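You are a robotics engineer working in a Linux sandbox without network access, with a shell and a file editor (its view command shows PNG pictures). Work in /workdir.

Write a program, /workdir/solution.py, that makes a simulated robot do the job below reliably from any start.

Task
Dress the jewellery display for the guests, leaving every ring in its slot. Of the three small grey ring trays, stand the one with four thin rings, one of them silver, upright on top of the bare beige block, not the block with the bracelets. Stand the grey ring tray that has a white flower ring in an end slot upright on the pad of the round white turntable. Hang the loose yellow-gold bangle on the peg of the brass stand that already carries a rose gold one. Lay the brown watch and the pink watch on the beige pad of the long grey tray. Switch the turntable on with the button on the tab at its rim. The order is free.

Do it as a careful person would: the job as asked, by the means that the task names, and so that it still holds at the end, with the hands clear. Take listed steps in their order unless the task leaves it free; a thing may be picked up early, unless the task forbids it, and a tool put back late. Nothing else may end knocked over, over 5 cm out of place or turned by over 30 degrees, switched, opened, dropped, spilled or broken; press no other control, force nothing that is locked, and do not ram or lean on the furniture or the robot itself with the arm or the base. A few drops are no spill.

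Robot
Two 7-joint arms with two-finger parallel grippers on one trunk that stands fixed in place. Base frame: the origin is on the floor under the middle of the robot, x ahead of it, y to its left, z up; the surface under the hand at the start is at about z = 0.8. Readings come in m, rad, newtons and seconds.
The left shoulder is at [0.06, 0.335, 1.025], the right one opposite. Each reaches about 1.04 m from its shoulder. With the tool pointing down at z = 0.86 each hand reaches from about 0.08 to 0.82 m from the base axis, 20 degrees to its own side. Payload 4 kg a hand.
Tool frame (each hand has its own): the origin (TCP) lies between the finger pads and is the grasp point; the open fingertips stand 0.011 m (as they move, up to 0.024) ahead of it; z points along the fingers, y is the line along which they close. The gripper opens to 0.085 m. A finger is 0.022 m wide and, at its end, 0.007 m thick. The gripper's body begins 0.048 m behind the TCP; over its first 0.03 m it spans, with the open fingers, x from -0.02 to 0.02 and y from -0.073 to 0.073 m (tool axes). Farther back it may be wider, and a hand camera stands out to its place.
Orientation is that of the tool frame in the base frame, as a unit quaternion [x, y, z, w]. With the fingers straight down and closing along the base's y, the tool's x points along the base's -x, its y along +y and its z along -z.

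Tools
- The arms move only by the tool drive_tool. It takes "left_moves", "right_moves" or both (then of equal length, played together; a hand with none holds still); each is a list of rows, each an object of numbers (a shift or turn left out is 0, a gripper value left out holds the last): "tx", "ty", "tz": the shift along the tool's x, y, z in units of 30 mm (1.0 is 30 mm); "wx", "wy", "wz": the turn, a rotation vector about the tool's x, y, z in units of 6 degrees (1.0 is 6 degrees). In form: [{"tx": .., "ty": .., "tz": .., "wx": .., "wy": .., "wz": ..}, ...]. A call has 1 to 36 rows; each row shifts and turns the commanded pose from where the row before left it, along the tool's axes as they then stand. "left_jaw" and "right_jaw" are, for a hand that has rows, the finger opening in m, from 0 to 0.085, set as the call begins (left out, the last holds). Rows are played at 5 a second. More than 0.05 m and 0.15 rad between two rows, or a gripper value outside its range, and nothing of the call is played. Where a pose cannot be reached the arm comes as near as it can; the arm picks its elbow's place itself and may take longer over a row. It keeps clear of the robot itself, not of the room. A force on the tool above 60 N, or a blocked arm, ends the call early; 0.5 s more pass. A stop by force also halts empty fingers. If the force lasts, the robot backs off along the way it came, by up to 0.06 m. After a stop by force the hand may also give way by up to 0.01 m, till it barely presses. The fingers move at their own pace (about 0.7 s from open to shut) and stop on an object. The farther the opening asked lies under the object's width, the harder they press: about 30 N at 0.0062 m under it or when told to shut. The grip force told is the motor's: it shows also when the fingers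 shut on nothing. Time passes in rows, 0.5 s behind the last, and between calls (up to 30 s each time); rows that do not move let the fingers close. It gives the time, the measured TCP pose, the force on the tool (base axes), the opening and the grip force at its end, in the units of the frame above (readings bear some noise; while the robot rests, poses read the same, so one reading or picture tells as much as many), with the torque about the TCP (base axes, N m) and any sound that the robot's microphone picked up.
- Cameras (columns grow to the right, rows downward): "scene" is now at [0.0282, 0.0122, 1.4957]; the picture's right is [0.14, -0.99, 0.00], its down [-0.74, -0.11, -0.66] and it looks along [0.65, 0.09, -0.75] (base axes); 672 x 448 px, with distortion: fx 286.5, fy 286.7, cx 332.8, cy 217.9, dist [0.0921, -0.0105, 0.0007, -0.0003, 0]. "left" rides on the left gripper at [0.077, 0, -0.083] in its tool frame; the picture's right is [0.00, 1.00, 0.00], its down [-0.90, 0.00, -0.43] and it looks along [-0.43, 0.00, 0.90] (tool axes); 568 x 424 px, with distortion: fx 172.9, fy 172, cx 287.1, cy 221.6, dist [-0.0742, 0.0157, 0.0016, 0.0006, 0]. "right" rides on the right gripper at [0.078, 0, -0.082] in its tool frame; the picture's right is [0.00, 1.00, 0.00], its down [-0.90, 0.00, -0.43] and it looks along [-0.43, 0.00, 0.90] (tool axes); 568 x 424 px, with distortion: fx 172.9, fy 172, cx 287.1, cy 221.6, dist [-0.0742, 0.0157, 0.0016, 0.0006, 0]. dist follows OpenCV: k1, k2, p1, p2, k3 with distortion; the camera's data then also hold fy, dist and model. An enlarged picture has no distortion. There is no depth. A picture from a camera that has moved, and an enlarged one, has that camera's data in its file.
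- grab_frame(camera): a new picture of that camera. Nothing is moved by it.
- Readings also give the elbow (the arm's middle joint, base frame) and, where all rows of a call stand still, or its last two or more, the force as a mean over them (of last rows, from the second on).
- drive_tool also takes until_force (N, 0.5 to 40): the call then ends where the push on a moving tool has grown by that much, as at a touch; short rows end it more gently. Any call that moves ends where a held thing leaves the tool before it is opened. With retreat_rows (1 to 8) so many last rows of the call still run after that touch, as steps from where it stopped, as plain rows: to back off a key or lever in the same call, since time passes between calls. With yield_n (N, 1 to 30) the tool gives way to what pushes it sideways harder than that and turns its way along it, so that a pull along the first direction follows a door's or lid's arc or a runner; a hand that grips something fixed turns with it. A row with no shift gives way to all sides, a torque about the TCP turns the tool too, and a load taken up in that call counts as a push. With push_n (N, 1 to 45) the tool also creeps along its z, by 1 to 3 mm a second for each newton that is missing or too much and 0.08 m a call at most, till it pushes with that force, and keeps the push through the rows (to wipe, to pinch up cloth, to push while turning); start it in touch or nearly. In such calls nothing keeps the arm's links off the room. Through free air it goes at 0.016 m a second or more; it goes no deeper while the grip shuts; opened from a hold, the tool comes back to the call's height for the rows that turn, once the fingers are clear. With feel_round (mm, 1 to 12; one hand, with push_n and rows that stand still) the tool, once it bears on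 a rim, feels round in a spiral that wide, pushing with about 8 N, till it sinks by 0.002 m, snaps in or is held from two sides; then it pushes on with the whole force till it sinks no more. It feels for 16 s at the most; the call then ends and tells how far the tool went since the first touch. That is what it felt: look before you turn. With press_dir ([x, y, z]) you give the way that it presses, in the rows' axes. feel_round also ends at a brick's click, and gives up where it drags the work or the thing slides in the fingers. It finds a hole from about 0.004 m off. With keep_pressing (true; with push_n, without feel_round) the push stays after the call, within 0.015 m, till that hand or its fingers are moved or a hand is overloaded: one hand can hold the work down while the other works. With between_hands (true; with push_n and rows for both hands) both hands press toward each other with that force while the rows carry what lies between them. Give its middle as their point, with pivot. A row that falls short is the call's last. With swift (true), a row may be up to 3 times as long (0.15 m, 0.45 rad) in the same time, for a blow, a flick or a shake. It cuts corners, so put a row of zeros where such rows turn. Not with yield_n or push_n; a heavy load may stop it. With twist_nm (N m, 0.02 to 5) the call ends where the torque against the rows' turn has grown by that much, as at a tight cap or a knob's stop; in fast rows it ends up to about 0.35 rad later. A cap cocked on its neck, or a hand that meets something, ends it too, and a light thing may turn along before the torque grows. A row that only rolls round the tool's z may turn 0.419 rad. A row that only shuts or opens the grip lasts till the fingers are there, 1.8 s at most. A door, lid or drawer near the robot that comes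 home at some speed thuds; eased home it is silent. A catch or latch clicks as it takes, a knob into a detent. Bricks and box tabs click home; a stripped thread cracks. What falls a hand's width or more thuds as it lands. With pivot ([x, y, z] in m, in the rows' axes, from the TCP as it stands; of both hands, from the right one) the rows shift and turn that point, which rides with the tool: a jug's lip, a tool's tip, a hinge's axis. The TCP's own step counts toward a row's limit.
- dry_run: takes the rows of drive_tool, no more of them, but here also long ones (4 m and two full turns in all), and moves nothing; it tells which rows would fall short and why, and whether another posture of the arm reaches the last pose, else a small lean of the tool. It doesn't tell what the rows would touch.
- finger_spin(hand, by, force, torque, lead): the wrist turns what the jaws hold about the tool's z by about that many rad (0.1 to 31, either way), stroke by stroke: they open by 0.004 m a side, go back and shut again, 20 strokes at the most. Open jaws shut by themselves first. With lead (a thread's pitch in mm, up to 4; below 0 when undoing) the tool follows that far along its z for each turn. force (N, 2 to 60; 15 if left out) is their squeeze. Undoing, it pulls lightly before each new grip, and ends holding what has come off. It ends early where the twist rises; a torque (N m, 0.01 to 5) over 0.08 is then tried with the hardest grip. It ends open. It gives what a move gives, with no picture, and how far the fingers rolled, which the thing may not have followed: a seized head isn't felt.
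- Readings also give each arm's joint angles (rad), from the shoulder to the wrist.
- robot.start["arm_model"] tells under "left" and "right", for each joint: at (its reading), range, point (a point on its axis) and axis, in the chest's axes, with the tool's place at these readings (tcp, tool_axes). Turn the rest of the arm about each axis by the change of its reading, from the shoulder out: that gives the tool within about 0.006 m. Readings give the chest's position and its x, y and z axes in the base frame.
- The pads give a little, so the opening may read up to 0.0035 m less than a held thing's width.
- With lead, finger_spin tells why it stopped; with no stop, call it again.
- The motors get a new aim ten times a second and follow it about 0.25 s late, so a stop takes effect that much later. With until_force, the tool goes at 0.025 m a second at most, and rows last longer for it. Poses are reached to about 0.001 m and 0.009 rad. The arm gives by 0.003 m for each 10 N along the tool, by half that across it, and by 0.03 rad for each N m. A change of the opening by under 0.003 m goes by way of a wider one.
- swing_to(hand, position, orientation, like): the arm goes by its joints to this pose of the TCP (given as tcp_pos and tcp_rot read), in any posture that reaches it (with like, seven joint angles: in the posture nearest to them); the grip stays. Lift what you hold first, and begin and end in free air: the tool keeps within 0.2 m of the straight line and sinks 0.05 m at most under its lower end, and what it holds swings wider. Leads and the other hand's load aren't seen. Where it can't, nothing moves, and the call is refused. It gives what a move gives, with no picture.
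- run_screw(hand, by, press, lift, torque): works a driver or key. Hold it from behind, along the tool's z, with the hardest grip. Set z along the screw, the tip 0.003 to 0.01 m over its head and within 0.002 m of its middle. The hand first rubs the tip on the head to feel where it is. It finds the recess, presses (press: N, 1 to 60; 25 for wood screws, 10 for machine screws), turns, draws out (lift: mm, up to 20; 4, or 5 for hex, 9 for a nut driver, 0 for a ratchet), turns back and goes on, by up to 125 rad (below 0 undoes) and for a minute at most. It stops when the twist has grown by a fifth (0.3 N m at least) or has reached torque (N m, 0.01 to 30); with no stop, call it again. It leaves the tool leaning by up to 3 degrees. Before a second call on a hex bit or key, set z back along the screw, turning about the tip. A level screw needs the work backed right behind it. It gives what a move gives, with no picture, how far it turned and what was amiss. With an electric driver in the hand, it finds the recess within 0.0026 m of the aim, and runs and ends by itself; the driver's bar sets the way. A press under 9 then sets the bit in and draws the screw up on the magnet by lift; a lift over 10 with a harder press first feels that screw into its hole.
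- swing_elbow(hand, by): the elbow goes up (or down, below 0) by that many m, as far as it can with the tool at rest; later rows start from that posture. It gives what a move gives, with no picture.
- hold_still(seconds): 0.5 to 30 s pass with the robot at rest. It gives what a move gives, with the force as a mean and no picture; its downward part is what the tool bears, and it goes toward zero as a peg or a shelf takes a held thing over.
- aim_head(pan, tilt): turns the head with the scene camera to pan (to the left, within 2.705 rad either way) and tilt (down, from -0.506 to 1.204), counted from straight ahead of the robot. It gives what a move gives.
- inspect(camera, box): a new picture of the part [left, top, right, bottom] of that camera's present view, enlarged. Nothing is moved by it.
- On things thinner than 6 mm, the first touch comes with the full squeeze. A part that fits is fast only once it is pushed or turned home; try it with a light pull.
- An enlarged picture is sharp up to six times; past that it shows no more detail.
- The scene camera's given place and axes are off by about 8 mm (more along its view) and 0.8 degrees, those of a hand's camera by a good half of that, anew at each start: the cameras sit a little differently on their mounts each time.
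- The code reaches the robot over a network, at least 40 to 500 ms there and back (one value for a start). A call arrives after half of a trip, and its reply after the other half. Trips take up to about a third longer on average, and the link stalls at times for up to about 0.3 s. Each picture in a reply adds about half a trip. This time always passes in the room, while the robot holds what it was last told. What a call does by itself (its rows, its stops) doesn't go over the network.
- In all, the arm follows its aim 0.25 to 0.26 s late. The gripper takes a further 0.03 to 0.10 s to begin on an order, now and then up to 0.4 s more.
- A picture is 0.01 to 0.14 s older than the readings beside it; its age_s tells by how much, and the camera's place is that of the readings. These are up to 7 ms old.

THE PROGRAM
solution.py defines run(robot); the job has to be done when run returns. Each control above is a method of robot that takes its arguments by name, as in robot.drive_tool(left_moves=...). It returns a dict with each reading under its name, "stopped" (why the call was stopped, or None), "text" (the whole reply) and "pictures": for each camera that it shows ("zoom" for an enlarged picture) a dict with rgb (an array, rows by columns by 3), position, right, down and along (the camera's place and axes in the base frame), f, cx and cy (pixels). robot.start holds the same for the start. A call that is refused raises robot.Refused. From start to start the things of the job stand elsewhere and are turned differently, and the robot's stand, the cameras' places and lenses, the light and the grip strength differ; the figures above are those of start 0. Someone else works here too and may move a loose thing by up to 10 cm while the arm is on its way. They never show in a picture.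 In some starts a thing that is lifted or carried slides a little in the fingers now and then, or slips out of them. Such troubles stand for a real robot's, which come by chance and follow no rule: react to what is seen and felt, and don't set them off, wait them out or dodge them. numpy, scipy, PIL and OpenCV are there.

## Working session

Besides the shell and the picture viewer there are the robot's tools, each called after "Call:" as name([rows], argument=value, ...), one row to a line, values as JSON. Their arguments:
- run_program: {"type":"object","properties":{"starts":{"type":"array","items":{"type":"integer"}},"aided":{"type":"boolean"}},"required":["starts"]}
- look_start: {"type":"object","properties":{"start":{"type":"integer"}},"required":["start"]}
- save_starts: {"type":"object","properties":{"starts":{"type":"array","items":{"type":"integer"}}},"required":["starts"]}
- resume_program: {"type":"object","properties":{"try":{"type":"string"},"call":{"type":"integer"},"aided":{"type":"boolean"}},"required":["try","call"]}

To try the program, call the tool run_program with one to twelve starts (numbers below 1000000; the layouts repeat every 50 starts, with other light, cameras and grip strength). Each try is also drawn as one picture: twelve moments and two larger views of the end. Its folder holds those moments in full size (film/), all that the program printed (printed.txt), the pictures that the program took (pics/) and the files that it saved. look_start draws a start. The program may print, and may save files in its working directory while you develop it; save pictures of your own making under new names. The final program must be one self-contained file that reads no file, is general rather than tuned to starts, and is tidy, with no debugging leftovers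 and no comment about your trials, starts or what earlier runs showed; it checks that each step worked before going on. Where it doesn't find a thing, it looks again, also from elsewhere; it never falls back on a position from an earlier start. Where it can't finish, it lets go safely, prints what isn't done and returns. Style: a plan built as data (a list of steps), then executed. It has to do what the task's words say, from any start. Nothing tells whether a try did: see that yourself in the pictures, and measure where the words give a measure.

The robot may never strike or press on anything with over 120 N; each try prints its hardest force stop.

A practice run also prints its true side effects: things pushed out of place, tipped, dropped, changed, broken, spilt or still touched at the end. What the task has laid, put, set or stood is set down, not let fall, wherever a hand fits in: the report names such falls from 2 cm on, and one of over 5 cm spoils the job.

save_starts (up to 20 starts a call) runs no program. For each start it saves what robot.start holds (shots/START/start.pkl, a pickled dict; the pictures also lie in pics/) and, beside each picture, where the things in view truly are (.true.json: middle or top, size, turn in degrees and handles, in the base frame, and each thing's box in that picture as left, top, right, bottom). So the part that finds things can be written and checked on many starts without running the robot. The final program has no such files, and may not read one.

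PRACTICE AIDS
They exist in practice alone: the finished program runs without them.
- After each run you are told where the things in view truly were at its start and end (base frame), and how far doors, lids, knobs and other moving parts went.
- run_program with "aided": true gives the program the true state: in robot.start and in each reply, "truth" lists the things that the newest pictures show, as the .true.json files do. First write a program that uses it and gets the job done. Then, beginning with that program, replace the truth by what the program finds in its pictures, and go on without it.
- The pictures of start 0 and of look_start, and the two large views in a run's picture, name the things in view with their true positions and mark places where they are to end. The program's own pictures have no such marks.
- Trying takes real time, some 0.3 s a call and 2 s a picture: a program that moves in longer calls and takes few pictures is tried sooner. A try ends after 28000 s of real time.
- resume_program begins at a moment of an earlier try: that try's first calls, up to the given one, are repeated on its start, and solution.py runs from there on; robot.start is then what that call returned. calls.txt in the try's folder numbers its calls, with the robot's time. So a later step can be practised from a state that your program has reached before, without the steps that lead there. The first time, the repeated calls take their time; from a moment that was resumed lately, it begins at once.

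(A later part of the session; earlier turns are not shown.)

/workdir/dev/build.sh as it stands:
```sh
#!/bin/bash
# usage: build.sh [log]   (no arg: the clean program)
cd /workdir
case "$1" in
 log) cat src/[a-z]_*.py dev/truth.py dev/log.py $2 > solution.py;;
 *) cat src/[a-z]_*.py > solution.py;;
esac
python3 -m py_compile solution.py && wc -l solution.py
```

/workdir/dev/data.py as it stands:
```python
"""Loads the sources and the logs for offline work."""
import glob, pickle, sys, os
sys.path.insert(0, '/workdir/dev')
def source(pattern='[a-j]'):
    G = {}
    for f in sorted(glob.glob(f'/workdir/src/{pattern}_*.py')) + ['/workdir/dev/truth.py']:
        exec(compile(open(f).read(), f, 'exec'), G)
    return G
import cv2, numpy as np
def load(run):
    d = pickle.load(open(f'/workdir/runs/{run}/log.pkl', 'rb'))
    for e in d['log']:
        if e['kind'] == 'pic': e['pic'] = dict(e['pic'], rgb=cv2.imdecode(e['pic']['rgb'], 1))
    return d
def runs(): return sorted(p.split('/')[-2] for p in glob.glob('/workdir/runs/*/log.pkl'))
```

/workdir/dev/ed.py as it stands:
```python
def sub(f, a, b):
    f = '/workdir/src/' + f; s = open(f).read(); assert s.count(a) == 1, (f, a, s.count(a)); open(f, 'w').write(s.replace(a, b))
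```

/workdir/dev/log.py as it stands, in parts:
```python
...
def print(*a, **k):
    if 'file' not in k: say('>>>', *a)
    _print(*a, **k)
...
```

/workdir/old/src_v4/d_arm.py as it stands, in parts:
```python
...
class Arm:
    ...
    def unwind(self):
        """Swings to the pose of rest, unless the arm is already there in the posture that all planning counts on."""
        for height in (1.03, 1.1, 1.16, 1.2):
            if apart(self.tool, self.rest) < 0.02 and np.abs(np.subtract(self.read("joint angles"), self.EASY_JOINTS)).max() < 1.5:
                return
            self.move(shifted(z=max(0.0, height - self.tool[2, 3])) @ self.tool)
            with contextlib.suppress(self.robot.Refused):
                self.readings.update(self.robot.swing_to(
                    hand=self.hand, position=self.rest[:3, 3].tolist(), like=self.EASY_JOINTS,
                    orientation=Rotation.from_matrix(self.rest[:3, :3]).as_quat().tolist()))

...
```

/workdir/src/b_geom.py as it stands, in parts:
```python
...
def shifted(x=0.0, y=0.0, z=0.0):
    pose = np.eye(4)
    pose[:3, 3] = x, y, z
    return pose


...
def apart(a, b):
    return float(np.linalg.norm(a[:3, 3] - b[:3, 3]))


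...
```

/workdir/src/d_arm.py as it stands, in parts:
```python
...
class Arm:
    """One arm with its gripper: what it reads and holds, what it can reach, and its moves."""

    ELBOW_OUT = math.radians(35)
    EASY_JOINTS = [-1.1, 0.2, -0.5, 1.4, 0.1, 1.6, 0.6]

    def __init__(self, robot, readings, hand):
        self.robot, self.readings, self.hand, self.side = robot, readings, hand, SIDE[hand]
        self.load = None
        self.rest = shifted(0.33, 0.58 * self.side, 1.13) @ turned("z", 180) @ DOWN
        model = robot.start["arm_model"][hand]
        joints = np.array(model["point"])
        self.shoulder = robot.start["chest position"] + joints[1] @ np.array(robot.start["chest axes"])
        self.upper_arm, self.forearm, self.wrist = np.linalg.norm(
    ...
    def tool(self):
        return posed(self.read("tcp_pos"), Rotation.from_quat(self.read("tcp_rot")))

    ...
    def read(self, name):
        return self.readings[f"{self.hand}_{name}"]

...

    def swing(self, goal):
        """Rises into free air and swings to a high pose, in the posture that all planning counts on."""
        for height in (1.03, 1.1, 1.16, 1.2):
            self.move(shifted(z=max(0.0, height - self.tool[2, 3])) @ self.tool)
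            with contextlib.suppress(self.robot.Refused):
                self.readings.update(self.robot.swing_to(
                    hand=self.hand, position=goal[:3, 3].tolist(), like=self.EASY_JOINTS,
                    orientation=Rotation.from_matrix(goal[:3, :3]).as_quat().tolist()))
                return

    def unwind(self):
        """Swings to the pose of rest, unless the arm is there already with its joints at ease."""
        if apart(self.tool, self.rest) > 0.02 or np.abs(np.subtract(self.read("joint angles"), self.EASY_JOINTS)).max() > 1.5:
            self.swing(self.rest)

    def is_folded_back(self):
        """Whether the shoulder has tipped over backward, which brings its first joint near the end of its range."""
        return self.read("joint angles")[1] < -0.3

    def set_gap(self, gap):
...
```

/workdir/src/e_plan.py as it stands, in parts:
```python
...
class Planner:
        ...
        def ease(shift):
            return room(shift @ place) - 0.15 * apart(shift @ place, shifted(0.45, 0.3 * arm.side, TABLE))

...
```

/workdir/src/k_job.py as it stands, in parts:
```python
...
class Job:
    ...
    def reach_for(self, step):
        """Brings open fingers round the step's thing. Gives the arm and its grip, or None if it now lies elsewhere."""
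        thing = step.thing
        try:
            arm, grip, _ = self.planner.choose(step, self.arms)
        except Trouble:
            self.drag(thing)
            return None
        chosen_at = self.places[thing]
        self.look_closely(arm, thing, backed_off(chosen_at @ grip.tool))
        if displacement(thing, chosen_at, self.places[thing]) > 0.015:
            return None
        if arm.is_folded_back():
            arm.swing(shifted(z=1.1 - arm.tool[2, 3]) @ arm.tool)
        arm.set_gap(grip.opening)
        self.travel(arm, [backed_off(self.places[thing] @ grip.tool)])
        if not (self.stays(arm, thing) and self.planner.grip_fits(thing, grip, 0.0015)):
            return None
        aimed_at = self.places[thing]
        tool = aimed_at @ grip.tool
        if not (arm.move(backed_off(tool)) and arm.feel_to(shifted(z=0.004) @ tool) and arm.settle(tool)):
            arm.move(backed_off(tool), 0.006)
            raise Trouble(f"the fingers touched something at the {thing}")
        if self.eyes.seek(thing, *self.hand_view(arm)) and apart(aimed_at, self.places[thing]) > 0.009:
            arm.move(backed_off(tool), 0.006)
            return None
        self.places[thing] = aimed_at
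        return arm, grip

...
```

Call:
run_program(starts=[20,25,51,57,56,59,60,61], aided=true)

```text
start 20: the program ran to its end; ended at 779 s after 434 calls; force stops 0; side effects: none; picture: runs/026_start20/film.png
truly, at the start (base frame, m): knot ring tray middle [0.785, -0.051, 0.811], turned 165.0 degrees; small block top top [0.32, 0.035, 0.852], turned 96.0 degrees; shell ring tray middle [0.584, 0.064, 0.811], turned 114.0 degrees; turntable pad top [0.421, -0.202, 0.834], turned -117.0 degrees; gold bangle middle [0.451, -0.365, 0.803], turned 26.0 degrees; bangle stand peg top [0.423, -0.512, 0.952], turned -35.0 degrees; brown watch middle [0.498, 0.39, 0.805], turned 99.0 degrees; watch tray pad top [0.863, 0.224, 0.832], turned -90.0 degrees; pink watch middle [0.373, 0.409, 0.805], turned 102.0 degrees; turntable switch middle [0.349, -0.165, 0.816], slid to -0.0 (shut 0.0, open 0.002); turntable plate middle [0.421, -0.202, 0.831], turned to 0.0 degrees (shut 0.0, open 360.0); small display block middle [0.32, 0.035, 0.826], turned 94.0 degrees; round rose gold bangle middle [0.44, -0.487, 0.922], turned -35.0 degrees; display turntable middle [0.41, -0.197, 0.813], turned -117.0 degrees; rose gold butterfly bracelet chain middle [0.649, 0.13, 0.844]; bracelet display block middle [0.668, 0.168, 0.827], turned -90.0 degrees
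truly, at the end (base frame, m): knot ring tray middle [0.32, 0.037, 0.863], turned -131.0 degrees; small block top top [0.32, 0.035, 0.852], turned 96.0 degrees; shell ring tray middle [0.423, -0.201, 0.845], turned 141.0 degrees; turntable pad top [0.421, -0.202, 0.834], turned -82.0 degrees; gold bangle middle [0.422, -0.514, 0.928], turned -35.0 degrees; bangle stand peg top [0.423, -0.512, 0.952], turned -35.0 degrees; brown watch middle [0.891, 0.219, 0.837], turned 88.0 degrees; watch tray pad top [0.863, 0.224, 0.832], turned -90.0 degrees; pink watch middle [0.834, 0.226, 0.837], turned -92.0 degrees; turntable switch middle [0.349, -0.165, 0.816], slid to -0.0 (shut 0.0, open 0.002); round rose gold bangle middle [0.44, -0.487, 0.922], turned -35.0 degrees; brass bangle stand middle [0.43, -0.501, 0.877], turned -35.0 degrees; scale tare key middle [0.548, 0.764, 0.819], slid to -0.0 (shut 0.0, open 0.002); terminal clear key middle [0.551, -0.776, 0.827], slid to -0.0 (shut 0.0, open 0.002); green ring dish middle [0.6, 0.64, 0.809], turned -90.0 degrees; pink gift card middle [0.58, -0.685, 0.8], turned -2.0 degrees
truly, parts that move: turntable switch slides from 0 (shut) to 2 (open) mm: -0 at the start, -0 to 0.9 on the way, -0 at the end; turntable plate turns from 0 (shut) to 360 (open) degrees: 0 at the start, -0.1 to 270.1 on the way, 270.1 at the end; scale tare key slides from 0 (shut) to 2 (open) mm: -0 at the start, -0 to -0 on the way, -0 at the end; terminal clear key slides from 0 (shut) to 2 (open) mm: -0 at the start, -0 to -0 on the way, -0 at the end; cleaning drawer slides from 0 (shut) to 280 (open) mm: 0 at the start, 0 to 0 on the way, 0 at the end; pink ring box lid turns from 0 (shut) to 100 (open) degrees: -0 at the start, -0 to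 -0 on the way, -0 at the end; packing drawer slides from 0 (shut) to 280 (open) mm: 0 at the start, 0 to 0 on the way, 0 at the end; terminal seven key slides from 0 (shut) to 2 (open) mm: -0 at the start, -0 to -0 on the way, -0 at the end
Trouble with 'hang the gold bangle': the right arm has no clear route.
Trouble with 'hang the gold bangle': the right arm has no clear route.
Trouble with 'hang the gold bangle': the right arm has no clear route.
Trouble with 'hang the gold bangle': the right arm has no clear route.

start 25: the program ran to its end; ended at 516 s after 284 calls; force stops 0; side effects: none; picture: runs/026_start25/film.png
truly, at the start (base frame, m): knot ring tray middle [0.572, 0.163, 0.811], turned 94.0 degrees; small block top top [0.339, 0.131, 0.852], turned 10.0 degrees; shell ring tray middle [0.564, 0.091, 0.811], turned -88.0 degrees; turntable pad top [0.382, -0.111, 0.834], turned -78.0 degrees; gold bangle middle [0.388, -0.329, 0.803], turned -87.0 degrees; bangle stand peg top [0.437, -0.463, 0.952], turned 138.0 degrees; brown watch middle [0.311, 0.491, 0.805], turned 175.0 degrees; watch tray pad top [0.757, 0.267, 0.832], turned 93.0 degrees; pink watch middle [0.398, 0.276, 0.805], turned 14.0 degrees; turntable switch middle [0.303, -0.127, 0.816], slid to -0.0 (shut 0.0, open 0.002); turntable plate middle [0.382, -0.111, 0.831], turned to 0.0 degrees (shut 0.0, open 360.0); small display block middle [0.339, 0.131, 0.826], turned 8.0 degrees; display turntable middle [0.37, -0.113, 0.813], turned -78.0 degrees; round rose gold bangle middle [0.417, -0.485, 0.922], turned 138.0 degrees; bracelet display block middle [0.618, 0.268, 0.827], turned -90.0 degrees; wreath ring tray middle [0.545, 0.025, 0.811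], turned -91.0 degrees
truly, at the end (base frame, m): knot ring tray middle [0.34, 0.131, 0.863], turned 53.0 degrees; small block top top [0.339, 0.131, 0.852], turned 10.0 degrees; shell ring tray middle [0.382, -0.112, 0.845], turned -3.0 degrees; turntable pad top [0.382, -0.111, 0.834], turned -6.0 degrees; gold bangle middle [0.439, -0.462, 0.923], turned -163.0 degrees; bangle stand peg top [0.437, -0.463, 0.952], turned 138.0 degrees; brown watch middle [0.784, 0.271, 0.837], turned -87.0 degrees; watch tray pad top [0.757, 0.267, 0.832], turned 93.0 degrees; pink watch middle [0.726, 0.266, 0.837], turned 93.0 degrees; turntable switch middle [0.303, -0.127, 0.816], slid to -0.0 (shut 0.0, open 0.002); round rose gold bangle middle [0.417, -0.485, 0.922], turned 138.0 degrees; brass bangle stand middle [0.428, -0.472, 0.877], turned 138.0 degrees; terminal clear key middle [0.501, -0.676, 0.827], slid to -0.0 (shut 0.0, open 0.002); terminal zero key middle [0.501, -0.7, 0.827], slid to -0.0 (shut 0.0, open 0.002); terminal seven key middle [0.522, -0.676, 0.827], slid to -0.0 (shut 0.0, open 0.002); terminal enter key middle [0.501, -0.724, 0.827], slid to -0.0 (shut 0.0, open 0.002)
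truly, parts that move: turntable switch slides from 0 (shut) to 2 (open) mm: -0 at the start, -0 to 1 on the way, -0 at the end; turntable plate turns from 0 (shut) to 360 (open) degrees: 0 at the start, 0 to 281.3 on the way, 281.3 at the end; terminal clear key slides from 0 (shut) to 2 (open) mm: -0 at the start, -0 to -0 on the way, -0 at the end; terminal zero key slides from 0 (shut) to 2 (open) mm: -0 at the start, -0 to -0 on the way, -0 at the end; terminal seven key slides from 0 (shut) to 2 (open) mm: -0 at the start, -0 to -0 on the way, -0 at the end; terminal enter key slides from 0 (shut) to 2 (open) mm: -0 at the start, -0 to -0 on the way, -0 at the end; pink ring box lid turns from 0 (shut) to 100 (open) degrees: -0 at the start, -0 to -0 on the way, -0 at the end; cleaning drawer slides from 0 (shut) to 280 (open) mm: 0 at the start, 0 to 0 on the way, 0 at the end
Trouble with 'stand the thin ring tray': the thin ring tray has slipped out of the fingers.

start 51: the program ran to its end; ended at 519 s after 268 calls; force stops 0; side effects: none; picture: runs/026_start51/film.png
truly, at the start (base frame, m): knot ring tray middle [0.502, 0.19, 0.811], turned 69.0 degrees; small block top top [0.353, -0.048, 0.852], turned 97.0 degrees; shell ring tray middle [0.736, -0.08, 0.811], turned -114.0 degrees; turntable pad top [0.285, -0.236, 0.834], turned -82.0 degrees; gold bangle middle [0.423, -0.36, 0.803], turned 112.0 degrees; bangle stand peg top [0.644, -0.359, 0.953], turned 2.0 degrees; brown watch middle [0.482, 0.353, 0.805], turned -152.0 degrees; watch tray pad top [0.813, 0.224, 0.832], turned -90.0 degrees; pink watch middle [0.303, 0.15, 0.805], turned -29.0 degrees; turntable switch middle [0.205, -0.248, 0.816], slid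 to -0.0 (shut 0.0, open 0.002); turntable plate middle [0.285, -0.236, 0.831], turned to 0.0 degrees (shut 0.0, open 360.0); display turntable middle [0.273, -0.238, 0.813], turned -82.0 degrees; round rose gold bangle middle [0.644, -0.328, 0.922], turned 2.0 degrees; small display block middle [0.353, -0.048, 0.826], turned 95.0 degrees; bracelet display block middle [0.618, 0.168, 0.827], turned -90.0 degrees; wreath ring tray middle [0.545, -0.075, 0.811], turned -91.0 degrees
truly, at the end (base frame, m): knot ring tray middle [0.352, -0.049, 0.863], turned 50.0 degrees; small block top top [0.353, -0.048, 0.852], turned 97.0 degrees; shell ring tray middle [0.286, -0.236, 0.845], turned 59.0 degrees; turntable pad top [0.285, -0.236, 0.834], turned -31.0 degrees; gold bangle middle [0.644, -0.367, 0.924], turned -118.0 degrees; bangle stand peg top [0.644, -0.359, 0.953], turned 2.0 degrees; brown watch middle [0.835, 0.225, 0.837], turned -91.0 degrees; watch tray pad top [0.813, 0.224, 0.832], turned -90.0 degrees; pink watch middle [0.775, 0.224, 0.837], turned 90.0 degrees; turntable switch middle [0.205, -0.248, 0.816], slid to -0.0 (shut 0.0, open 0.002); guarantee card middle [0.55, -0.602, 0.8], turned -90.0 degrees; green ring dish middle [0.55, 0.64, 0.809], turned -90.0 degrees; terminal clear key middle [0.501, -0.776, 0.827], slid to -0.0 (shut 0.0, open 0.002); pink gift card middle [0.53, -0.685, 0.8], turned -2.0 degrees; scale tare key middle [0.498, 0.764, 0.819], slid to -0.0 (shut 0.0, open 0.002); terminal seven key middle [0.522, -0.776, 0.827], slid to -0.0 (shut 0.0, open 0.002)
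truly, parts that move: turntable switch slides from 0 (shut) to 2 (open) mm: -0 at the start, -0 to 1 on the way, -0 at the end; turntable plate turns from 0 (shut) to 360 (open) degrees: 0 at the start, 0 to 286.4 on the way, 286.4 at the end; terminal clear key slides from 0 (shut) to 2 (open) mm: -0 at the start, -0 to -0 on the way, -0 at the end; scale tare key slides from 0 (shut) to 2 (open) mm: -0 at the start, -0 to -0 on the way, -0 at the end; terminal seven key slides from 0 (shut) to 2 (open) mm: -0 at the start, -0 to -0 on the way, -0 at the end; terminal zero key slides from 0 (shut) to 2 (open) mm: -0 at the start, -0 to -0 on the way, -0 at the end; cleaning drawer slides from 0 (shut) to 280 (open) mm: 0 at the start, 0 to 0 on the way, 0 at the end; pink ring box lid turns from 0 (shut) to 100 (open) degrees: -0 at the start, -0 to -0 on the way, -0 at the end

start 57: the program ran to its end; ended at 464 s after 264 calls; force stops 0; side effects: none; picture: runs/026_start57/film.png
truly, at the start (base frame, m): knot ring tray middle [0.713, -0.004, 0.811], turned -152.0 degrees; small block top top [0.4, -0.042, 0.852], turned 47.0 degrees; shell ring tray middle [0.841, -0.042, 0.811], turned 130.0 degrees; turntable pad top [0.432, -0.235, 0.834], turned -24.0 degrees; gold bangle middle [0.403, -0.476, 0.803], turned 46.0 degrees; bangle stand peg top [0.557, -0.542, 0.952], turned -157.0 degrees; brown watch middle [0.517, 0.381, 0.805], turned -40.0 degrees; watch tray pad top [0.863, 0.224, 0.832], turned -90.0 degrees; pink watch middle [0.349, 0.275, 0.805], turned -98.0 degrees; turntable switch middle [0.399, -0.309, 0.816], slid to -0.0 (shut 0.0, open 0.002); small display block middle [0.4, -0.042, 0.826], turned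 45.0 degrees; turntable plate middle [0.432, -0.235, 0.831], turned to 0.0 degrees (shut 0.0, open 360.0); display turntable middle [0.427, -0.246, 0.813], turned -24.0 degrees; bracelet display block middle [0.668, 0.168, 0.827], turned -90.0 degrees; wreath ring tray middle [0.595, -0.075, 0.811], turned -91.0 degrees; round rose gold bangle middle [0.569, -0.57, 0.922], turned -158.0 degrees
truly, at the end (base frame, m): knot ring tray middle [0.398, -0.041, 0.863], turned 180.0 degrees; small block top top [0.4, -0.042, 0.852], turned 47.0 degrees; shell ring tray middle [0.432, -0.234, 0.845], turned -124.0 degrees; turntable pad top [0.432, -0.235, 0.834], turned 11.0 degrees; gold bangle middle [0.553, -0.532, 0.924], turned 69.0 degrees; bangle stand peg top [0.556, -0.542, 0.952], turned -158.0 degrees; brown watch middle [0.894, 0.221, 0.837], turned 89.0 degrees; watch tray pad top [0.865, 0.224, 0.832], turned -90.0 degrees; pink watch middle [0.834, 0.22, 0.837], turned 89.0 degrees; turntable switch middle [0.399, -0.309, 0.816], slid to -0.0 (shut 0.0, open 0.002); round rose gold bangle middle [0.568, -0.57, 0.922], turned -158.0 degrees; brass bangle stand middle [0.561, -0.554, 0.878], turned -158.0 degrees; scale tare key middle [0.548, 0.764, 0.819], slid to -0.0 (shut 0.0, open 0.002); terminal clear key middle [0.551, -0.776, 0.827], slid to -0.0 (shut 0.0, open 0.002); pink gift card middle [0.58, -0.685, 0.8], turned -2.0 degrees; guarantee card middle [0.6, -0.602, 0.8], turned -90.0 degrees
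truly, parts that move: turntable switch slides from 0 (shut) to 2 (open) mm: -0 at the start, -0 to 0.9 on the way, -0 at the end; turntable plate turns from 0 (shut) to 360 (open) degrees: 0 at the start, 0 to 246.6 on the way, 246.6 at the end; scale tare key slides from 0 (shut) to 2 (open) mm: -0 at the start, -0 to -0 on the way, -0 at the end; terminal clear key slides from 0 (shut) to 2 (open) mm: -0 at the start, -0 to -0 on the way, -0 at the end; cleaning drawer slides from 0 (shut) to 280 (open) mm: 0 at the start, 0 to 0 on the way, 0 at the end; pink ring box lid turns from 0 (shut) to 100 (open) degrees: -0 at the start, -0 to -0 on the way, -0 at the end; packing drawer slides from 0 (shut) to 280 (open) mm: 0 at the start, 0 to 0 on the way, 0 at the end

start 56: the program ran to its end; ended at 523 s after 267 calls; force stops 0; side effects: none; picture: runs/026_start56/film.png
truly, at the start (base frame, m): knot ring tray middle [0.744, 0.047, 0.811], turned 173.0 degrees; small block top top [0.268, 0.172, 0.852], turned 62.0 degrees; shell ring tray middle [0.663, 0.065, 0.811], turned -167.0 degrees; turntable pad top [0.36, -0.08, 0.834], turned -90.0 degrees; gold bangle middle [0.3, -0.346, 0.803], turned -72.0 degrees; bangle stand peg top [0.481, -0.246, 0.953], turned 168.0 degrees; brown watch middle [0.519, 0.381, 0.806], turned -93.0 degrees; watch tray pad top [0.813, 0.324, 0.832], turned -90.0 degrees; pink watch middle [0.244, 0.37, 0.805], turned 83.0 degrees; turntable switch middle [0.279, -0.08, 0.816], slid to -0.0 (shut 0.0, open 0.002); round rose gold bangle middle [0.475, -0.276, 0.922], turned 169.0 degrees; bracelet display block middle [0.618, 0.268, 0.827], turned -90.0 degrees; turntable plate middle [0.36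, -0.08, 0.831], turned to 0.0 degrees (shut 0.0, open 360.0); brass bangle stand middle [0.479, -0.258, 0.878], turned 168.0 degrees; display turntable middle [0.348, -0.08, 0.813], turned -90.0 degrees; gold bar ring middle [0.51, 0.027, 0.82], turned -91.0 degrees
truly, at the end (base frame, m): knot ring tray middle [0.267, 0.174, 0.863], turned 151.0 degrees; small block top top [0.268, 0.172, 0.852], turned 62.0 degrees; shell ring tray middle [0.359, -0.08, 0.845], turned -154.0 degrees; turntable pad top [0.36, -0.08, 0.834], turned -19.0 degrees; gold bangle middle [0.482, -0.237, 0.924], turned -38.0 degrees; bangle stand peg top [0.481, -0.246, 0.953], turned 168.0 degrees; brown watch middle [0.84, 0.324, 0.837], turned -89.0 degrees; watch tray pad top [0.813, 0.324, 0.832], turned -90.0 degrees; pink watch middle [0.781, 0.323, 0.837], turned -90.0 degrees; turntable switch middle [0.279, -0.08, 0.816], slid to -0.0 (shut 0.0, open 0.002); terminal clear key middle [0.501, -0.676, 0.827], slid to -0.0 (shut 0.0, open 0.002); terminal zero key middle [0.501, -0.7, 0.827], slid to -0.0 (shut 0.0, open 0.002); terminal seven key middle [0.522, -0.676, 0.827], slid to -0.0 (shut 0.0, open 0.002); terminal enter key middle [0.501, -0.724, 0.827], slid to -0.0 (shut 0.0, open 0.002); terminal eight key middle [0.522, -0.7, 0.827], slid to -0.0 (shut 0.0, open 0.002); terminal four key middle [0.543, -0.676, 0.827], slid to -0.0 (shut 0.0, open 0.002)
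truly, parts that move: turntable switch slides from 0 (shut) to 2 (open) mm: -0 at the start, -0 to 1 on the way, -0 at the end; turntable plate turns from 0 (shut) to 360 (open) degrees: 0 at the start, 0 to 274.8 on the way, 274.8 at the end; terminal clear key slides from 0 (shut) to 2 (open) mm: -0 at the start, -0 to -0 on the way, -0 at the end; terminal zero key slides from 0 (shut) to 2 (open) mm: -0 at the start, -0 to -0 on the way, -0 at the end; terminal seven key slides from 0 (shut) to 2 (open) mm: -0 at the start, -0 to -0 on the way, -0 at the end; terminal enter key slides from 0 (shut) to 2 (open) mm: -0 at the start, -0 to -0 on the way, -0 at the end; terminal eight key slides from 0 (shut) to 2 (open) mm: -0 at the start, -0 to -0 on the way, -0 at the end; terminal four key slides from 0 (shut) to 2 (open) mm: -0 at the start, -0 to -0 on the way, -0 at the end

start 59: the program ran to its end; ended at 602 s after 288 calls; force stops 0; side effects: none; picture: runs/026_start59/film.png
truly, at the start (base frame, m): knot ring tray middle [0.461, 0.165, 0.811], turned -79.0 degrees; small block top top [0.265, 0.135, 0.852], turned -6.0 degrees; shell ring tray middle [0.697, 0.047, 0.811], turned 30.0 degrees; turntable pad top [0.326, -0.034, 0.834], turned -121.0 degrees; gold bangle middle [0.323, -0.258, 0.803], turned 124.0 degrees; bangle stand peg top [0.55, -0.328, 0.952], turned -103.0 degrees; brown watch middle [0.412, 0.385, 0.805], turned -80.0 degrees; watch tray pad top [0.813, 0.324, 0.832], turned -90.0 degrees; pink watch middle [0.513, 0.372, 0.806], turned 99.0 degrees; turntable switch middle [0.256, 0.007, 0.816], slid to -0.0 (shut 0.0, open 0.002); rose gold butterfly bracelet chain middle [0.599, 0.23, 0.844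]; turntable plate middle [0.326, -0.034, 0.831], turned to 0.0 degrees (shut 0.0, open 360.0); bracelet display block middle [0.618, 0.268, 0.827], turned -90.0 degrees; round rose gold bangle middle [0.579, -0.335, 0.922], turned -103.0 degrees; display turntable middle [0.316, -0.028, 0.813], turned -121.0 degrees; wreath ring tray middle [0.545, 0.025, 0.811], turned -91.0 degrees
truly, at the end (base frame, m): knot ring tray middle [0.264, 0.134, 0.863], turned -98.0 degrees; small block top top [0.265, 0.135, 0.852], turned -6.0 degrees; shell ring tray middle [0.327, -0.034, 0.845], turned 136.0 degrees; turntable pad top [0.326, -0.034, 0.834], turned 46.0 degrees; gold bangle middle [0.541, -0.327, 0.924], turned -147.0 degrees; bangle stand peg top [0.55, -0.328, 0.952], turned -103.0 degrees; brown watch middle [0.838, 0.324, 0.837], turned -90.0 degrees; watch tray pad top [0.813, 0.324, 0.832], turned -90.0 degrees; pink watch middle [0.781, 0.324, 0.837], turned 90.0 degrees; turntable switch middle [0.256, 0.007, 0.816], slid to -0.0 (shut 0.0, open 0.002); terminal clear key middle [0.501, -0.676, 0.827], slid to -0.0 (shut 0.0, open 0.002); terminal zero key middle [0.501, -0.7, 0.827], slid to -0.0 (shut 0.0, open 0.002); terminal seven key middle [0.522, -0.676, 0.827], slid to -0.0 (shut 0.0, open 0.002); terminal enter key middle [0.501, -0.724, 0.827], slid to -0.0 (shut 0.0, open 0.002); terminal eight key middle [0.522, -0.7, 0.827], slid to -0.0 (shut 0.0, open 0.002); terminal four key middle [0.543, -0.676, 0.827], slid to -0.0 (shut 0.0, open 0.002)
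truly, parts that move: turntable switch slides from 0 (shut) to 2 (open) mm: -0 at the start, -0 to 0.9 on the way, -0 at the end; turntable plate turns from 0 (shut) to 360 (open) degrees: 0 at the start, 0 to 337.7 on the way, 337.7 at the end; terminal clear key slides from 0 (shut) to 2 (open) mm: -0 at the start, -0 to -0 on the way, -0 at the end; terminal zero key slides from 0 (shut) to 2 (open) mm: -0 at the start, -0 to -0 on the way, -0 at the end; terminal seven key slides from 0 (shut) to 2 (open) mm: -0 at the start, -0 to -0 on the way, -0 at the end; terminal enter key slides from 0 (shut) to 2 (open) mm: -0 at the start, -0 to -0 on the way, -0 at the end; terminal eight key slides from 0 (shut) to 2 (open) mm: -0 at the start, -0 to -0 on the way, -0 at the end; terminal four key slides from 0 (shut) to 2 (open) mm: -0 at the start, -0 to -0 on the way, -0 at the end
Trouble with 'lay the brown watch': the fingers did not close on the brown watch.

start 60: the program ran to its end; ended at 529 s after 263 calls; force stops 0; side effects: none; picture: runs/026_start60/film.png
truly, at the start (base frame, m): knot ring tray middle [0.574, 0.18, 0.811], turned 3.0 degrees; small block top top [0.354, -0.008, 0.852], turned 9.0 degrees; shell ring tray middle [0.506, -0.214, 0.811], turned 27.0 degrees; turntable pad top [0.379, -0.159, 0.834], turned -87.0 degrees; gold bangle middle [0.29, -0.496, 0.803], turned 3.0 degrees; bangle stand peg top [0.472, -0.571, 0.952], turned 148.0 degrees; brown watch middle [0.624, 0.345, 0.806], turned -176.0 degrees; watch tray pad top [0.863, 0.224, 0.832], turned -90.0 degrees; pink watch middle [0.369, 0.168, 0.805], turned -160.0 degrees; turntable switch middle [0.298, -0.163, 0.816], slid to -0.0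 (shut 0.0, open 0.002); round rose gold bangle middle [0.456, -0.597, 0.922], turned 148.0 degrees; brass bangle stand middle [0.466, -0.582, 0.877], turned 148.0 degrees; rose gold knot ring middle [0.576, 0.145, 0.82], turned 3.0 degrees; silver knot ring middle [0.574, 0.166, 0.82], turned 3.0 degrees; small display block middle [0.354, -0.008, 0.826], turned 6.0 degrees; rose gold blossom ring middle [0.574, 0.187, 0.82], turned 3.0 degrees
truly, at the end (base frame, m): knot ring tray middle [0.352, -0.008, 0.863], turned -39.0 degrees; small block top top [0.354, -0.008, 0.852], turned 9.0 degrees; shell ring tray middle [0.38, -0.158, 0.845], turned 139.0 degrees; turntable pad top [0.379, -0.159, 0.834], turned 4.0 degrees; gold bangle middle [0.477, -0.562, 0.928], turned -33.0 degrees; bangle stand peg top [0.472, -0.571, 0.952], turned 148.0 degrees; brown watch middle [0.893, 0.222, 0.837], turned 90.0 degrees; watch tray pad top [0.863, 0.224, 0.832], turned -90.0 degrees; pink watch middle [0.829, 0.222, 0.837], turned -91.0 degrees; turntable switch middle [0.298, -0.163, 0.816], slid to -0.0 (shut 0.0, open 0.002); round rose gold bangle middle [0.456, -0.597, 0.922], turned 148.0 degrees; brass bangle stand middle [0.466, -0.582, 0.877], turned 148.0 degrees; scale tare key middle [0.548, 0.764, 0.819], slid to -0.0 (shut 0.0, open 0.002); terminal clear key middle [0.551, -0.776, 0.827], slid to -0.0 (shut 0.0, open 0.002); green ring dish middle [0.6, 0.64, 0.809], turned -90.0 degrees; pink gift card middle [0.58, -0.685, 0.8], turned -2.0 degrees
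truly, parts that move: turntable switch slides from 0 (shut) to 2 (open) mm: -0 at the start, -0 to 0.9 on the way, -0 at the end; pink ring box lid turns from 0 (shut) to 100 (open) degrees: -0 at the start, -0 to -0 on the way, -0 at the end; turntable plate turns from 0 (shut) to 360 (open) degrees: 0 at the start, 0 to 305.4 on the way, 305.4 at the end; scale tare key slides from 0 (shut) to 2 (open) mm: -0 at the start, -0 to -0 on the way, -0 at the end; terminal clear key slides from 0 (shut) to 2 (open) mm: -0 at the start, -0 to -0 on the way, -0 at the end; cleaning drawer slides from 0 (shut) to 280 (open) mm: 0 at the start, 0 to 0 on the way, 0 at the end; packing drawer slides from 0 (shut) to 280 (open) mm: 0 at the start, 0 to 0 on the way, 0 at the end; terminal seven key slides from 0 (shut) to 2 (open) mm: -0 at the start, -0 to -0 on the way, -0 at the end

start 61: the program ran to its end; ended at 530 s after 267 calls; force stops 0; side effects: none; picture: runs/026_start61/film.png
truly, at the start (base frame, m): knot ring tray middle [0.723, -0.096, 0.811], turned -91.0 degrees; small block top top [0.363, 0.031, 0.852], turned -157.0 degrees; shell ring tray middle [0.48, 0.065, 0.811], turned 10.0 degrees; turntable pad top [0.394, -0.163, 0.834], turned -18.0 degrees; gold bangle middle [0.244, -0.573, 0.803], turned 94.0 degrees; bangle stand peg top [0.553, -0.369, 0.953], turned 138.0 degrees; brown watch middle [0.323, 0.372, 0.805], turned 171.0 degrees; watch tray pad top [0.758, 0.194, 0.832], turned -85.0 degrees; pink watch middle [0.234, 0.096, 0.805], turned -93.0 degrees; turntable switch middle [0.368, -0.24, 0.816], slid to -0.0 (shut 0.0, open 0.002); round rose gold bangle middle [0.533, -0.392, 0.922], turned 138.0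 degrees; brass bangle stand middle [0.544, -0.379, 0.878], turned 138.0 degrees; small display block middle [0.363, 0.031, 0.826], turned -160.0 degrees; turntable plate middle [0.394, -0.163, 0.831], turned to 0.0 degrees (shut 0.0, open 360.0); display turntable middle [0.39, -0.175, 0.813], turned -18.0 degrees; frosted rose bangle middle [0.637, -0.182, 0.817], turned -87.0 degrees
truly, at the end (base frame, m): knot ring tray middle [0.364, 0.03, 0.863], turned -25.0 degrees; small block top top [0.363, 0.031, 0.852], turned -157.0 degrees; shell ring tray middle [0.395, -0.163, 0.845], turned 95.0 degrees; turntable pad top [0.394, -0.163, 0.834], turned 97.0 degrees; gold bangle middle [0.557, -0.365, 0.924], turned 112.0 degrees; bangle stand peg top [0.553, -0.369, 0.953], turned 138.0 degrees; brown watch middle [0.786, 0.196, 0.837], turned -85.0 degrees; watch tray pad top [0.758, 0.194, 0.832], turned -85.0 degrees; pink watch middle [0.725, 0.191, 0.837], turned -83.0 degrees; turntable switch middle [0.368, -0.24, 0.816], slid to -0.0 (shut 0.0, open 0.002); round rose gold bangle middle [0.533, -0.391, 0.922], turned 138.0 degrees; guarantee card middle [0.55, -0.602, 0.8], turned -90.0 degrees; pink gift card middle [0.53, -0.685, 0.8], turned -2.0 degrees; terminal clear key middle [0.501, -0.776, 0.827], slid to -0.0 (shut 0.0, open 0.002); green ring dish middle [0.55, 0.64, 0.809], turned -90.0 degrees; scale tare key middle [0.498, 0.764, 0.819], slid to -0.0 (shut 0.0, open 0.002)
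truly, parts that move: turntable switch slides from 0 (shut) to 2 (open) mm: -0 at the start, -0 to 1 on the way, -0 at the end; turntable plate turns from 0 (shut) to 360 (open) degrees: 0 at the start, 0 to 306.9 on the way, 306.9 at the end; pink ring box lid turns from 0 (shut) to 100 (open) degrees: -0 at the start, -0 to -0 on the way, -0 at the end; scale tare key slides from 0 (shut) to 2 (open) mm: -0 at the start, -0 to -0 on the way, -0 at the end; terminal clear key slides from 0 (shut) to 2 (open) mm: -0 at the start, -0 to -0 on the way, -0 at the end; cleaning drawer slides from 0 (shut) to 280 (open) mm: 0 at the start, 0 to 0 on the way, 0 at the end; packing drawer slides from 0 (shut) to 280 (open) mm: 0 at the start, 0 to 0 on the way, 0 at the end; terminal zero key slides from 0 (shut) to 2 (open) mm: -0 at the start, -0 to -0 on the way, -0 at the end
```

```bash
cd /workdir; sed -n '/lay pink watch True/,/hang gold bangle True/p' runs/026_start20/trace.txt | cut -c1-200 | head -24; cd dev;  cat > n25.py <<'EOF'
from data import *
d = load('026_start20')
pics = [e for e in d['log'] if e['kind'] == 'pic']
np.set_printoptions(precision=3, suppress=True, linewidth=200)
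for i in range(41,58):
    s = pics[i]['state']; print(i, s['time'], pics[i]['camera'], np.array(s['right_tcp_pos']), np.array(s['right_tcp_rot']), np.array(s['right_joint angles']))
EOF
python3 n25.py; cd ..; sed -n '/hang gold bangle True/,/stand thin ring tray True/p' runs/026_start25/trace.txt | cut -c1-200 | head -32;  sed -n '/tell apart.* True/,/lay brown watch True/p' runs/026_start59/trace.txt | cut -c1-200 | head -30
```

```text
 264.7 == step lay pink watch True call 139 real 481
 264.7 seek brass stand scene pic 44 ok [-0.8  0.3  0.5] 3
 264.7 seek gold bangle scene pic 45 ok [-1.6  0.4  0.5] -2
 264.7 choose gold bangle right g17 w0 lean 40/50
 279.2 seek gold bangle right pic 46 ok [-0.8 -0.5  0.5] 2
 279.2 seek gold bangle right pic 47 ok [-1.3 -0.1  0.5] 0
 287.7 swing None
 291.6 seek gold bangle right pic 48 ok [-0.9 -0.3  0.5] -1
 291.6 seek gold bangle right pic 49 ok [-1.1 -0.3  0.5] 0
 298.1 seek gold bangle right pic 50 ok [-0.9 -0.3  0.5] 0
 302.1 stop call 158 right 1.5 [0.4486, -0.3616, 0.8197] [0.2, 0.7, 0.8] 0.0691 stopped in row 7 (right hand): the force on the tool changed by as much as was a
 306.9 squeezed 64.5/65 f33 fz4.4 low 0.3
 308.3 picked 0.0645 call 163
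 308.3 choose gold bangle right g17 w0 lean 40/50
 308.3 dry right hand would fall short: row 19, 20, 21, 22, 35, 36 (row 19: joint 1 at its end (1 is at the shoulder); short by 0.007 m and 0.052 rad; another posture of the arm reaches the last pose)
 317.0 seek brass stand right pic 51 ok [0.5 0.8 0.5] 2
 317.0 choose gold bangle right g17 w0 lean 40/50
 317.0 dry right hand would fall short: row 2, 3 (row 2: joint 1 at its end (1 is at the shoulder); short by 0.012 m and 0.017 rad; another posture of the arm reaches the last pose)
 317.0 >>> Trouble with 'hang the gold bangle': the right arm has no clear route.
 331.4 let go call 173
 338.1 seek brass stand scene pic 52 ok [-0.7  0.1  0.5] 2
 338.1 seek gold bangle scene pic 53 ok [-1.5  0.9  0.5] -3
 338.1 choose gold bangle right g17 w15 lean 40/40
 349.4 seek gold bangle right pic 54 ok [-0.6  0.   0.5] 0
41 220.9 left [ 0.332 -0.581  1.127] [ 1.     0.002  0.002 -0.002] [-0.915  0.138 -0.19   1.45   0.019  1.553  0.728]
42 244.7 left [ 0.332 -0.581  1.127] [ 1.     0.001  0.002 -0.002] [-0.915  0.138 -0.19   1.45   0.019  1.553  0.728]
43 264.7 scene [ 0.332 -0.581  1.127] [ 1.     0.002  0.002 -0.002] [-0.915  0.138 -0.19   1.45   0.019  1.553  0.728]
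44 264.7 scene [ 0.332 -0.581  1.127] [ 1.     0.002  0.002 -0.002] [-0.915  0.138 -0.19   1.45   0.019  1.553  0.728]
45 264.7 scene [ 0.332 -0.581  1.127] [ 1.     0.002  0.002 -0.002] [-0.915  0.138 -0.19   1.45   0.019  1.553  0.728]
46 279.2 right [ 0.439 -0.342  0.889] [ 0.789 -0.51   0.289  0.185] [-1.806 -0.972 -1.705  2.143 -0.543  0.592 -0.86 ]
47 279.2 right [ 0.439 -0.342  0.889] [ 0.789 -0.51   0.289  0.185] [-1.806 -0.972 -1.705  2.143 -0.543  0.592 -0.86 ]
48 291.6 right [ 0.439 -0.342  0.862] [ 0.795 -0.5    0.29   0.182] [-1.803 -1.351 -1.435  2.18  -1.091  0.883 -0.351]
49 291.6 right [ 0.439 -0.342  0.862] [ 0.795 -0.5    0.29   0.182] [-1.803 -1.351 -1.435  2.18  -1.091  0.883 -0.351]
50 298.1 right [ 0.449 -0.363  0.822] [ 0.797 -0.497  0.291  0.181] [-1.883 -1.382 -1.559  2.208 -1.255  0.784 -0.244]
51 317.0 right [ 0.393 -0.559  0.963] [-0.481  0.874  0.033  0.06 ] [-3.026 -0.805 -1.583  1.733 -0.885  1.564 -0.567]
52 338.1 scene [ 0.329 -0.581  1.13 ] [1.    0.    0.003 0.   ] [-1.546  0.243 -1.026  1.433  0.204  1.576  0.536]
53 338.1 scene [ 0.329 -0.581  1.13 ] [1.    0.    0.003 0.   ] [-1.546  0.243 -1.026  1.433  0.204  1.576  0.536]
54 349.4 right [ 0.437 -0.341  0.887] [ 0.807 -0.481  0.293  0.177] [-1.778 -1.269 -1.403  2.189 -1.026  0.855 -0.312]
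55 349.4 right [ 0.437 -0.341  0.887] [ 0.807 -0.481  0.293  0.177] [-1.778 -1.269 -1.403  2.189 -1.026  0.855 -0.312]
56 361.1 right [ 0.436 -0.343  0.864] [ 0.819 -0.46   0.298  0.169] [-1.78  -1.21  -1.532  2.248 -1.1    0.689 -0.25 ]
57 361.1 right [ 0.436 -0.343  0.864] [ 0.819 -0.46   0.298  0.169] [-1.78  -1.21  -1.532  2.248 -1.1    0.689 -0.25 ]
 302.0 == step hang gold bangle True call 155 real 555
 302.0 seek bare block scene pic 50 ok [1.  0.  0.5] 0
 302.0 seek thin ring tray scene pic 51 ok [-0.2  0.4 -0. ] 1
 302.0 choose thin ring tray left g33 w0 lean 0/0
 313.8 seek thin ring tray left pic 52 ok [-1.9 -0.2 -0. ] 1
 317.9 seek thin ring tray left pic 53 ok [-2.4 -0.3 -0. ] 1
 325.4 seek thin ring tray left pic 54 ok [-3.  -0.5 -0. ] 1
 332.6 squeezed 44.7/45 f19 fz0.1 low 5.1
 334.1 picked 0.0447 call 175
 334.1 choose thin ring tray left g33 w0 lean 0/0
 337.9 stop call 177 left None [0.5151, 0.1529, 0.8646] [-0.1, 0.3, -0.4] 0.0364 stopped in row 8 (left hand): the held thing left the tool; the commanded pose i
 342.1 let go call 179
 342.1 >>> Trouble with 'stand the thin ring tray': the thin ring tray has slipped out of the fingers.
 348.8 TRUTH moved knot ring tray [0.572 0.163 0.811] [0.568 0.161 0.811]
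 348.8 seek bare block scene pic 55 ok [1.  0.1 0.5] 0
 348.8 seek thin ring tray scene pic 56 ok [-0.6 -0.3 -0. ] -0
 348.8 choose thin ring tray left g44 w0 lean 10/10
 356.3 seek thin ring tray left pic 57 ok [-2.3 -0.5 -0. ] 0
 360.2 seek thin ring tray left pic 58 ok [-2.6 -0.5 -0. ] 0
 367.5 seek thin ring tray left pic 59 ok [-3.2 -1.1 -0. ] 0
 374.5 squeezed 44.6/45 f19 fz0.0 low 4.1
 375.9 picked 0.0446 call 202
 375.9 choose thin ring tray left g44 w0 lean 10/10
 387.3 seek bare block left pic 60 ok [-0.7  0.7  0.5] 0
 387.3 choose thin ring tray left g44 w0 lean 10/10
 400.7 let go call 214
 407.9 seek thin ring tray scene pic 61 ok [ 1.1 -0.3  0. ] -0
 407.9 == step stand thin ring tray True call 218 real 768
 467.1 == step hang gold bangle True call 258 real 893
 467.1 seek bare block scene pic 75 ok [1.3 0.  0.5] -0
 467.1 seek thin ring tray scene pic 76 ok [ 1.  -0.2  0. ] -0
 467.1 == step stand thin ring tray True call 260 real 899
 128.2 == step tell apart grey ring trays True call 50 real 273
 137.4 seek long tray scene pic 27 ok [ 0.8  0.1 -0.5] 0
 137.4 seek brown watch scene pic 28 ok [-0.4  0.2  0.5] -0
 137.4 choose brown watch left g2 w112 lean 0/16
 145.9 seek brown watch left pic 29 ok [-0.4 -0.4  0.5] -0
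 151.1 seek brown watch left pic 30 ok [-0.5  0.1  0.5] -0
 159.5 TRUTH moved brown watch [0.412 0.385 0.805] [0.371 0.475 0.805]
 159.5 seek brown watch left pic 31 MISS [ 40.5 -89.9   0.5] -0 BIG
 163.5 stop call 68 left 1.5 [0.4114, 0.3848, 0.8251] [-0.6, -1.1, 0.4] 0.0444 stopped in row 3 (left hand): the force on the tool changed by as much as was as
 168.6 squeezed 31.2/40 f1 fz4.2 low 2.9
 173.6 let go call 74
 173.6 >>> Trouble with 'lay the brown watch': the fingers did not close on the brown watch.
 180.8 TRUTH moved brown watch [0.371 0.475 0.805] [0.376 0.476 0.805]
 180.8 seek long tray scene pic 32 ok [ 0.6 -0.  -0.5] -0
 180.8 seek brown watch scene pic 33 ok [-0.7  0.2  0.5] 0
 180.8 choose brown watch left g2 w112 lean 0/16
 188.0 seek brown watch left pic 34 ok [-0.9 -0.6  0.5] 0
 193.4 seek brown watch left pic 35 ok [-0.9 -0.3  0.5] 0
 200.6 seek brown watch left pic 36 ok [-1.  -0.6  0.5] 0
 205.3 stop call 92 left 1.5 [0.3755, 0.4768, 0.8218] [-0.2, 0.4, -0.4] 0.0445 stopped in row 5 (left hand): the force on the tool changed by as much as was as
 211.1 squeezed 39.7/40 f32 fz3.0 low 0.1
 212.9 picked 0.0397 call 97
 212.9 choose brown watch left g2 w112 lean 0/16
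 221.8 seek long tray left pic 37 ok [-0.7  1.4 -0.5] -0
 221.8 choose brown watch left g2 w112 lean 0/16
 233.7 let go call 107
 243.4 seek brown watch scene pic 38 ok [-1.   0.3 -0.5] 0
 243.4 == step lay brown watch True call 111 real 436
```

```bash
cd /workdir/dev; python3 - <<'EOF'
from ed import sub
sub('d_arm.py', '''    def swing(self, goal):
        """Rises into free air and swings to a high pose, in the posture that all planning counts on."""
''', '''    def swing(self, goal, joints):
        """Rises into free air and swings to a high pose, in the posture nearest to these joint angles."""
''')
sub('d_arm.py', 'like=self.EASY_JOINTS,', 'like=joints,')
sub('d_arm.py', '''        """Swings to the pose of rest, unless the arm is there already with its joints at ease."""
        if apart(self.tool, self.rest) > 0.02 or np.abs(np.subtract(self.read("joint angles"), self.EASY_JOINTS)).max() > 1.5:
            self.swing(self.rest)

    def is_folded_back(self):
        """Whether the shoulder has tipped over backward, which brings its first joint near the end of its range."""
        return self.read("joint angles")[1] < -0.3
''', '''        """Swings to the pose of rest, unless the arm is already there in the posture that all planning counts on."""
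        if apart(self.tool, self.rest) > 0.02 or np.abs(np.subtract(self.read("joint angles"), self.REST_JOINTS)).max() > 1.5:
            self.swing(self.rest, self.REST_JOINTS)

    def unfold(self):
        """Swings the shoulder forward if it has tipped over backward, where its first joint soon comes to its end."""
        if self.read("joint angles")[1] < -0.3:
            self.swing(shifted(z=1.1 - self.tool[2, 3]) @ self.tool, self.FORWARD_JOINTS)
''')
sub('d_arm.py', '''    EASY_JOINTS = [-1.1, 0.2, -0.5, 1.4, 0.1, 1.6, 0.6]
''', '''    REST_JOINTS = [-1.1, 0.2, -0.5, 1.4, 0.1, 1.6, 0.6]
    FORWARD_JOINTS = [0.0, 0.8, 0.0, 1.8, 0.0, 1.2, 0.0]
''')
sub('k_job.py', '''        if arm.is_folded_back():
            arm.swing(shifted(z=1.1 - arm.tool[2, 3]) @ arm.tool)
''', '''        arm.unfold()
''')
EOF
grep -n EASY ../src/*; cd ..; dev/build.sh log
```

```text
1773 solution.py
```

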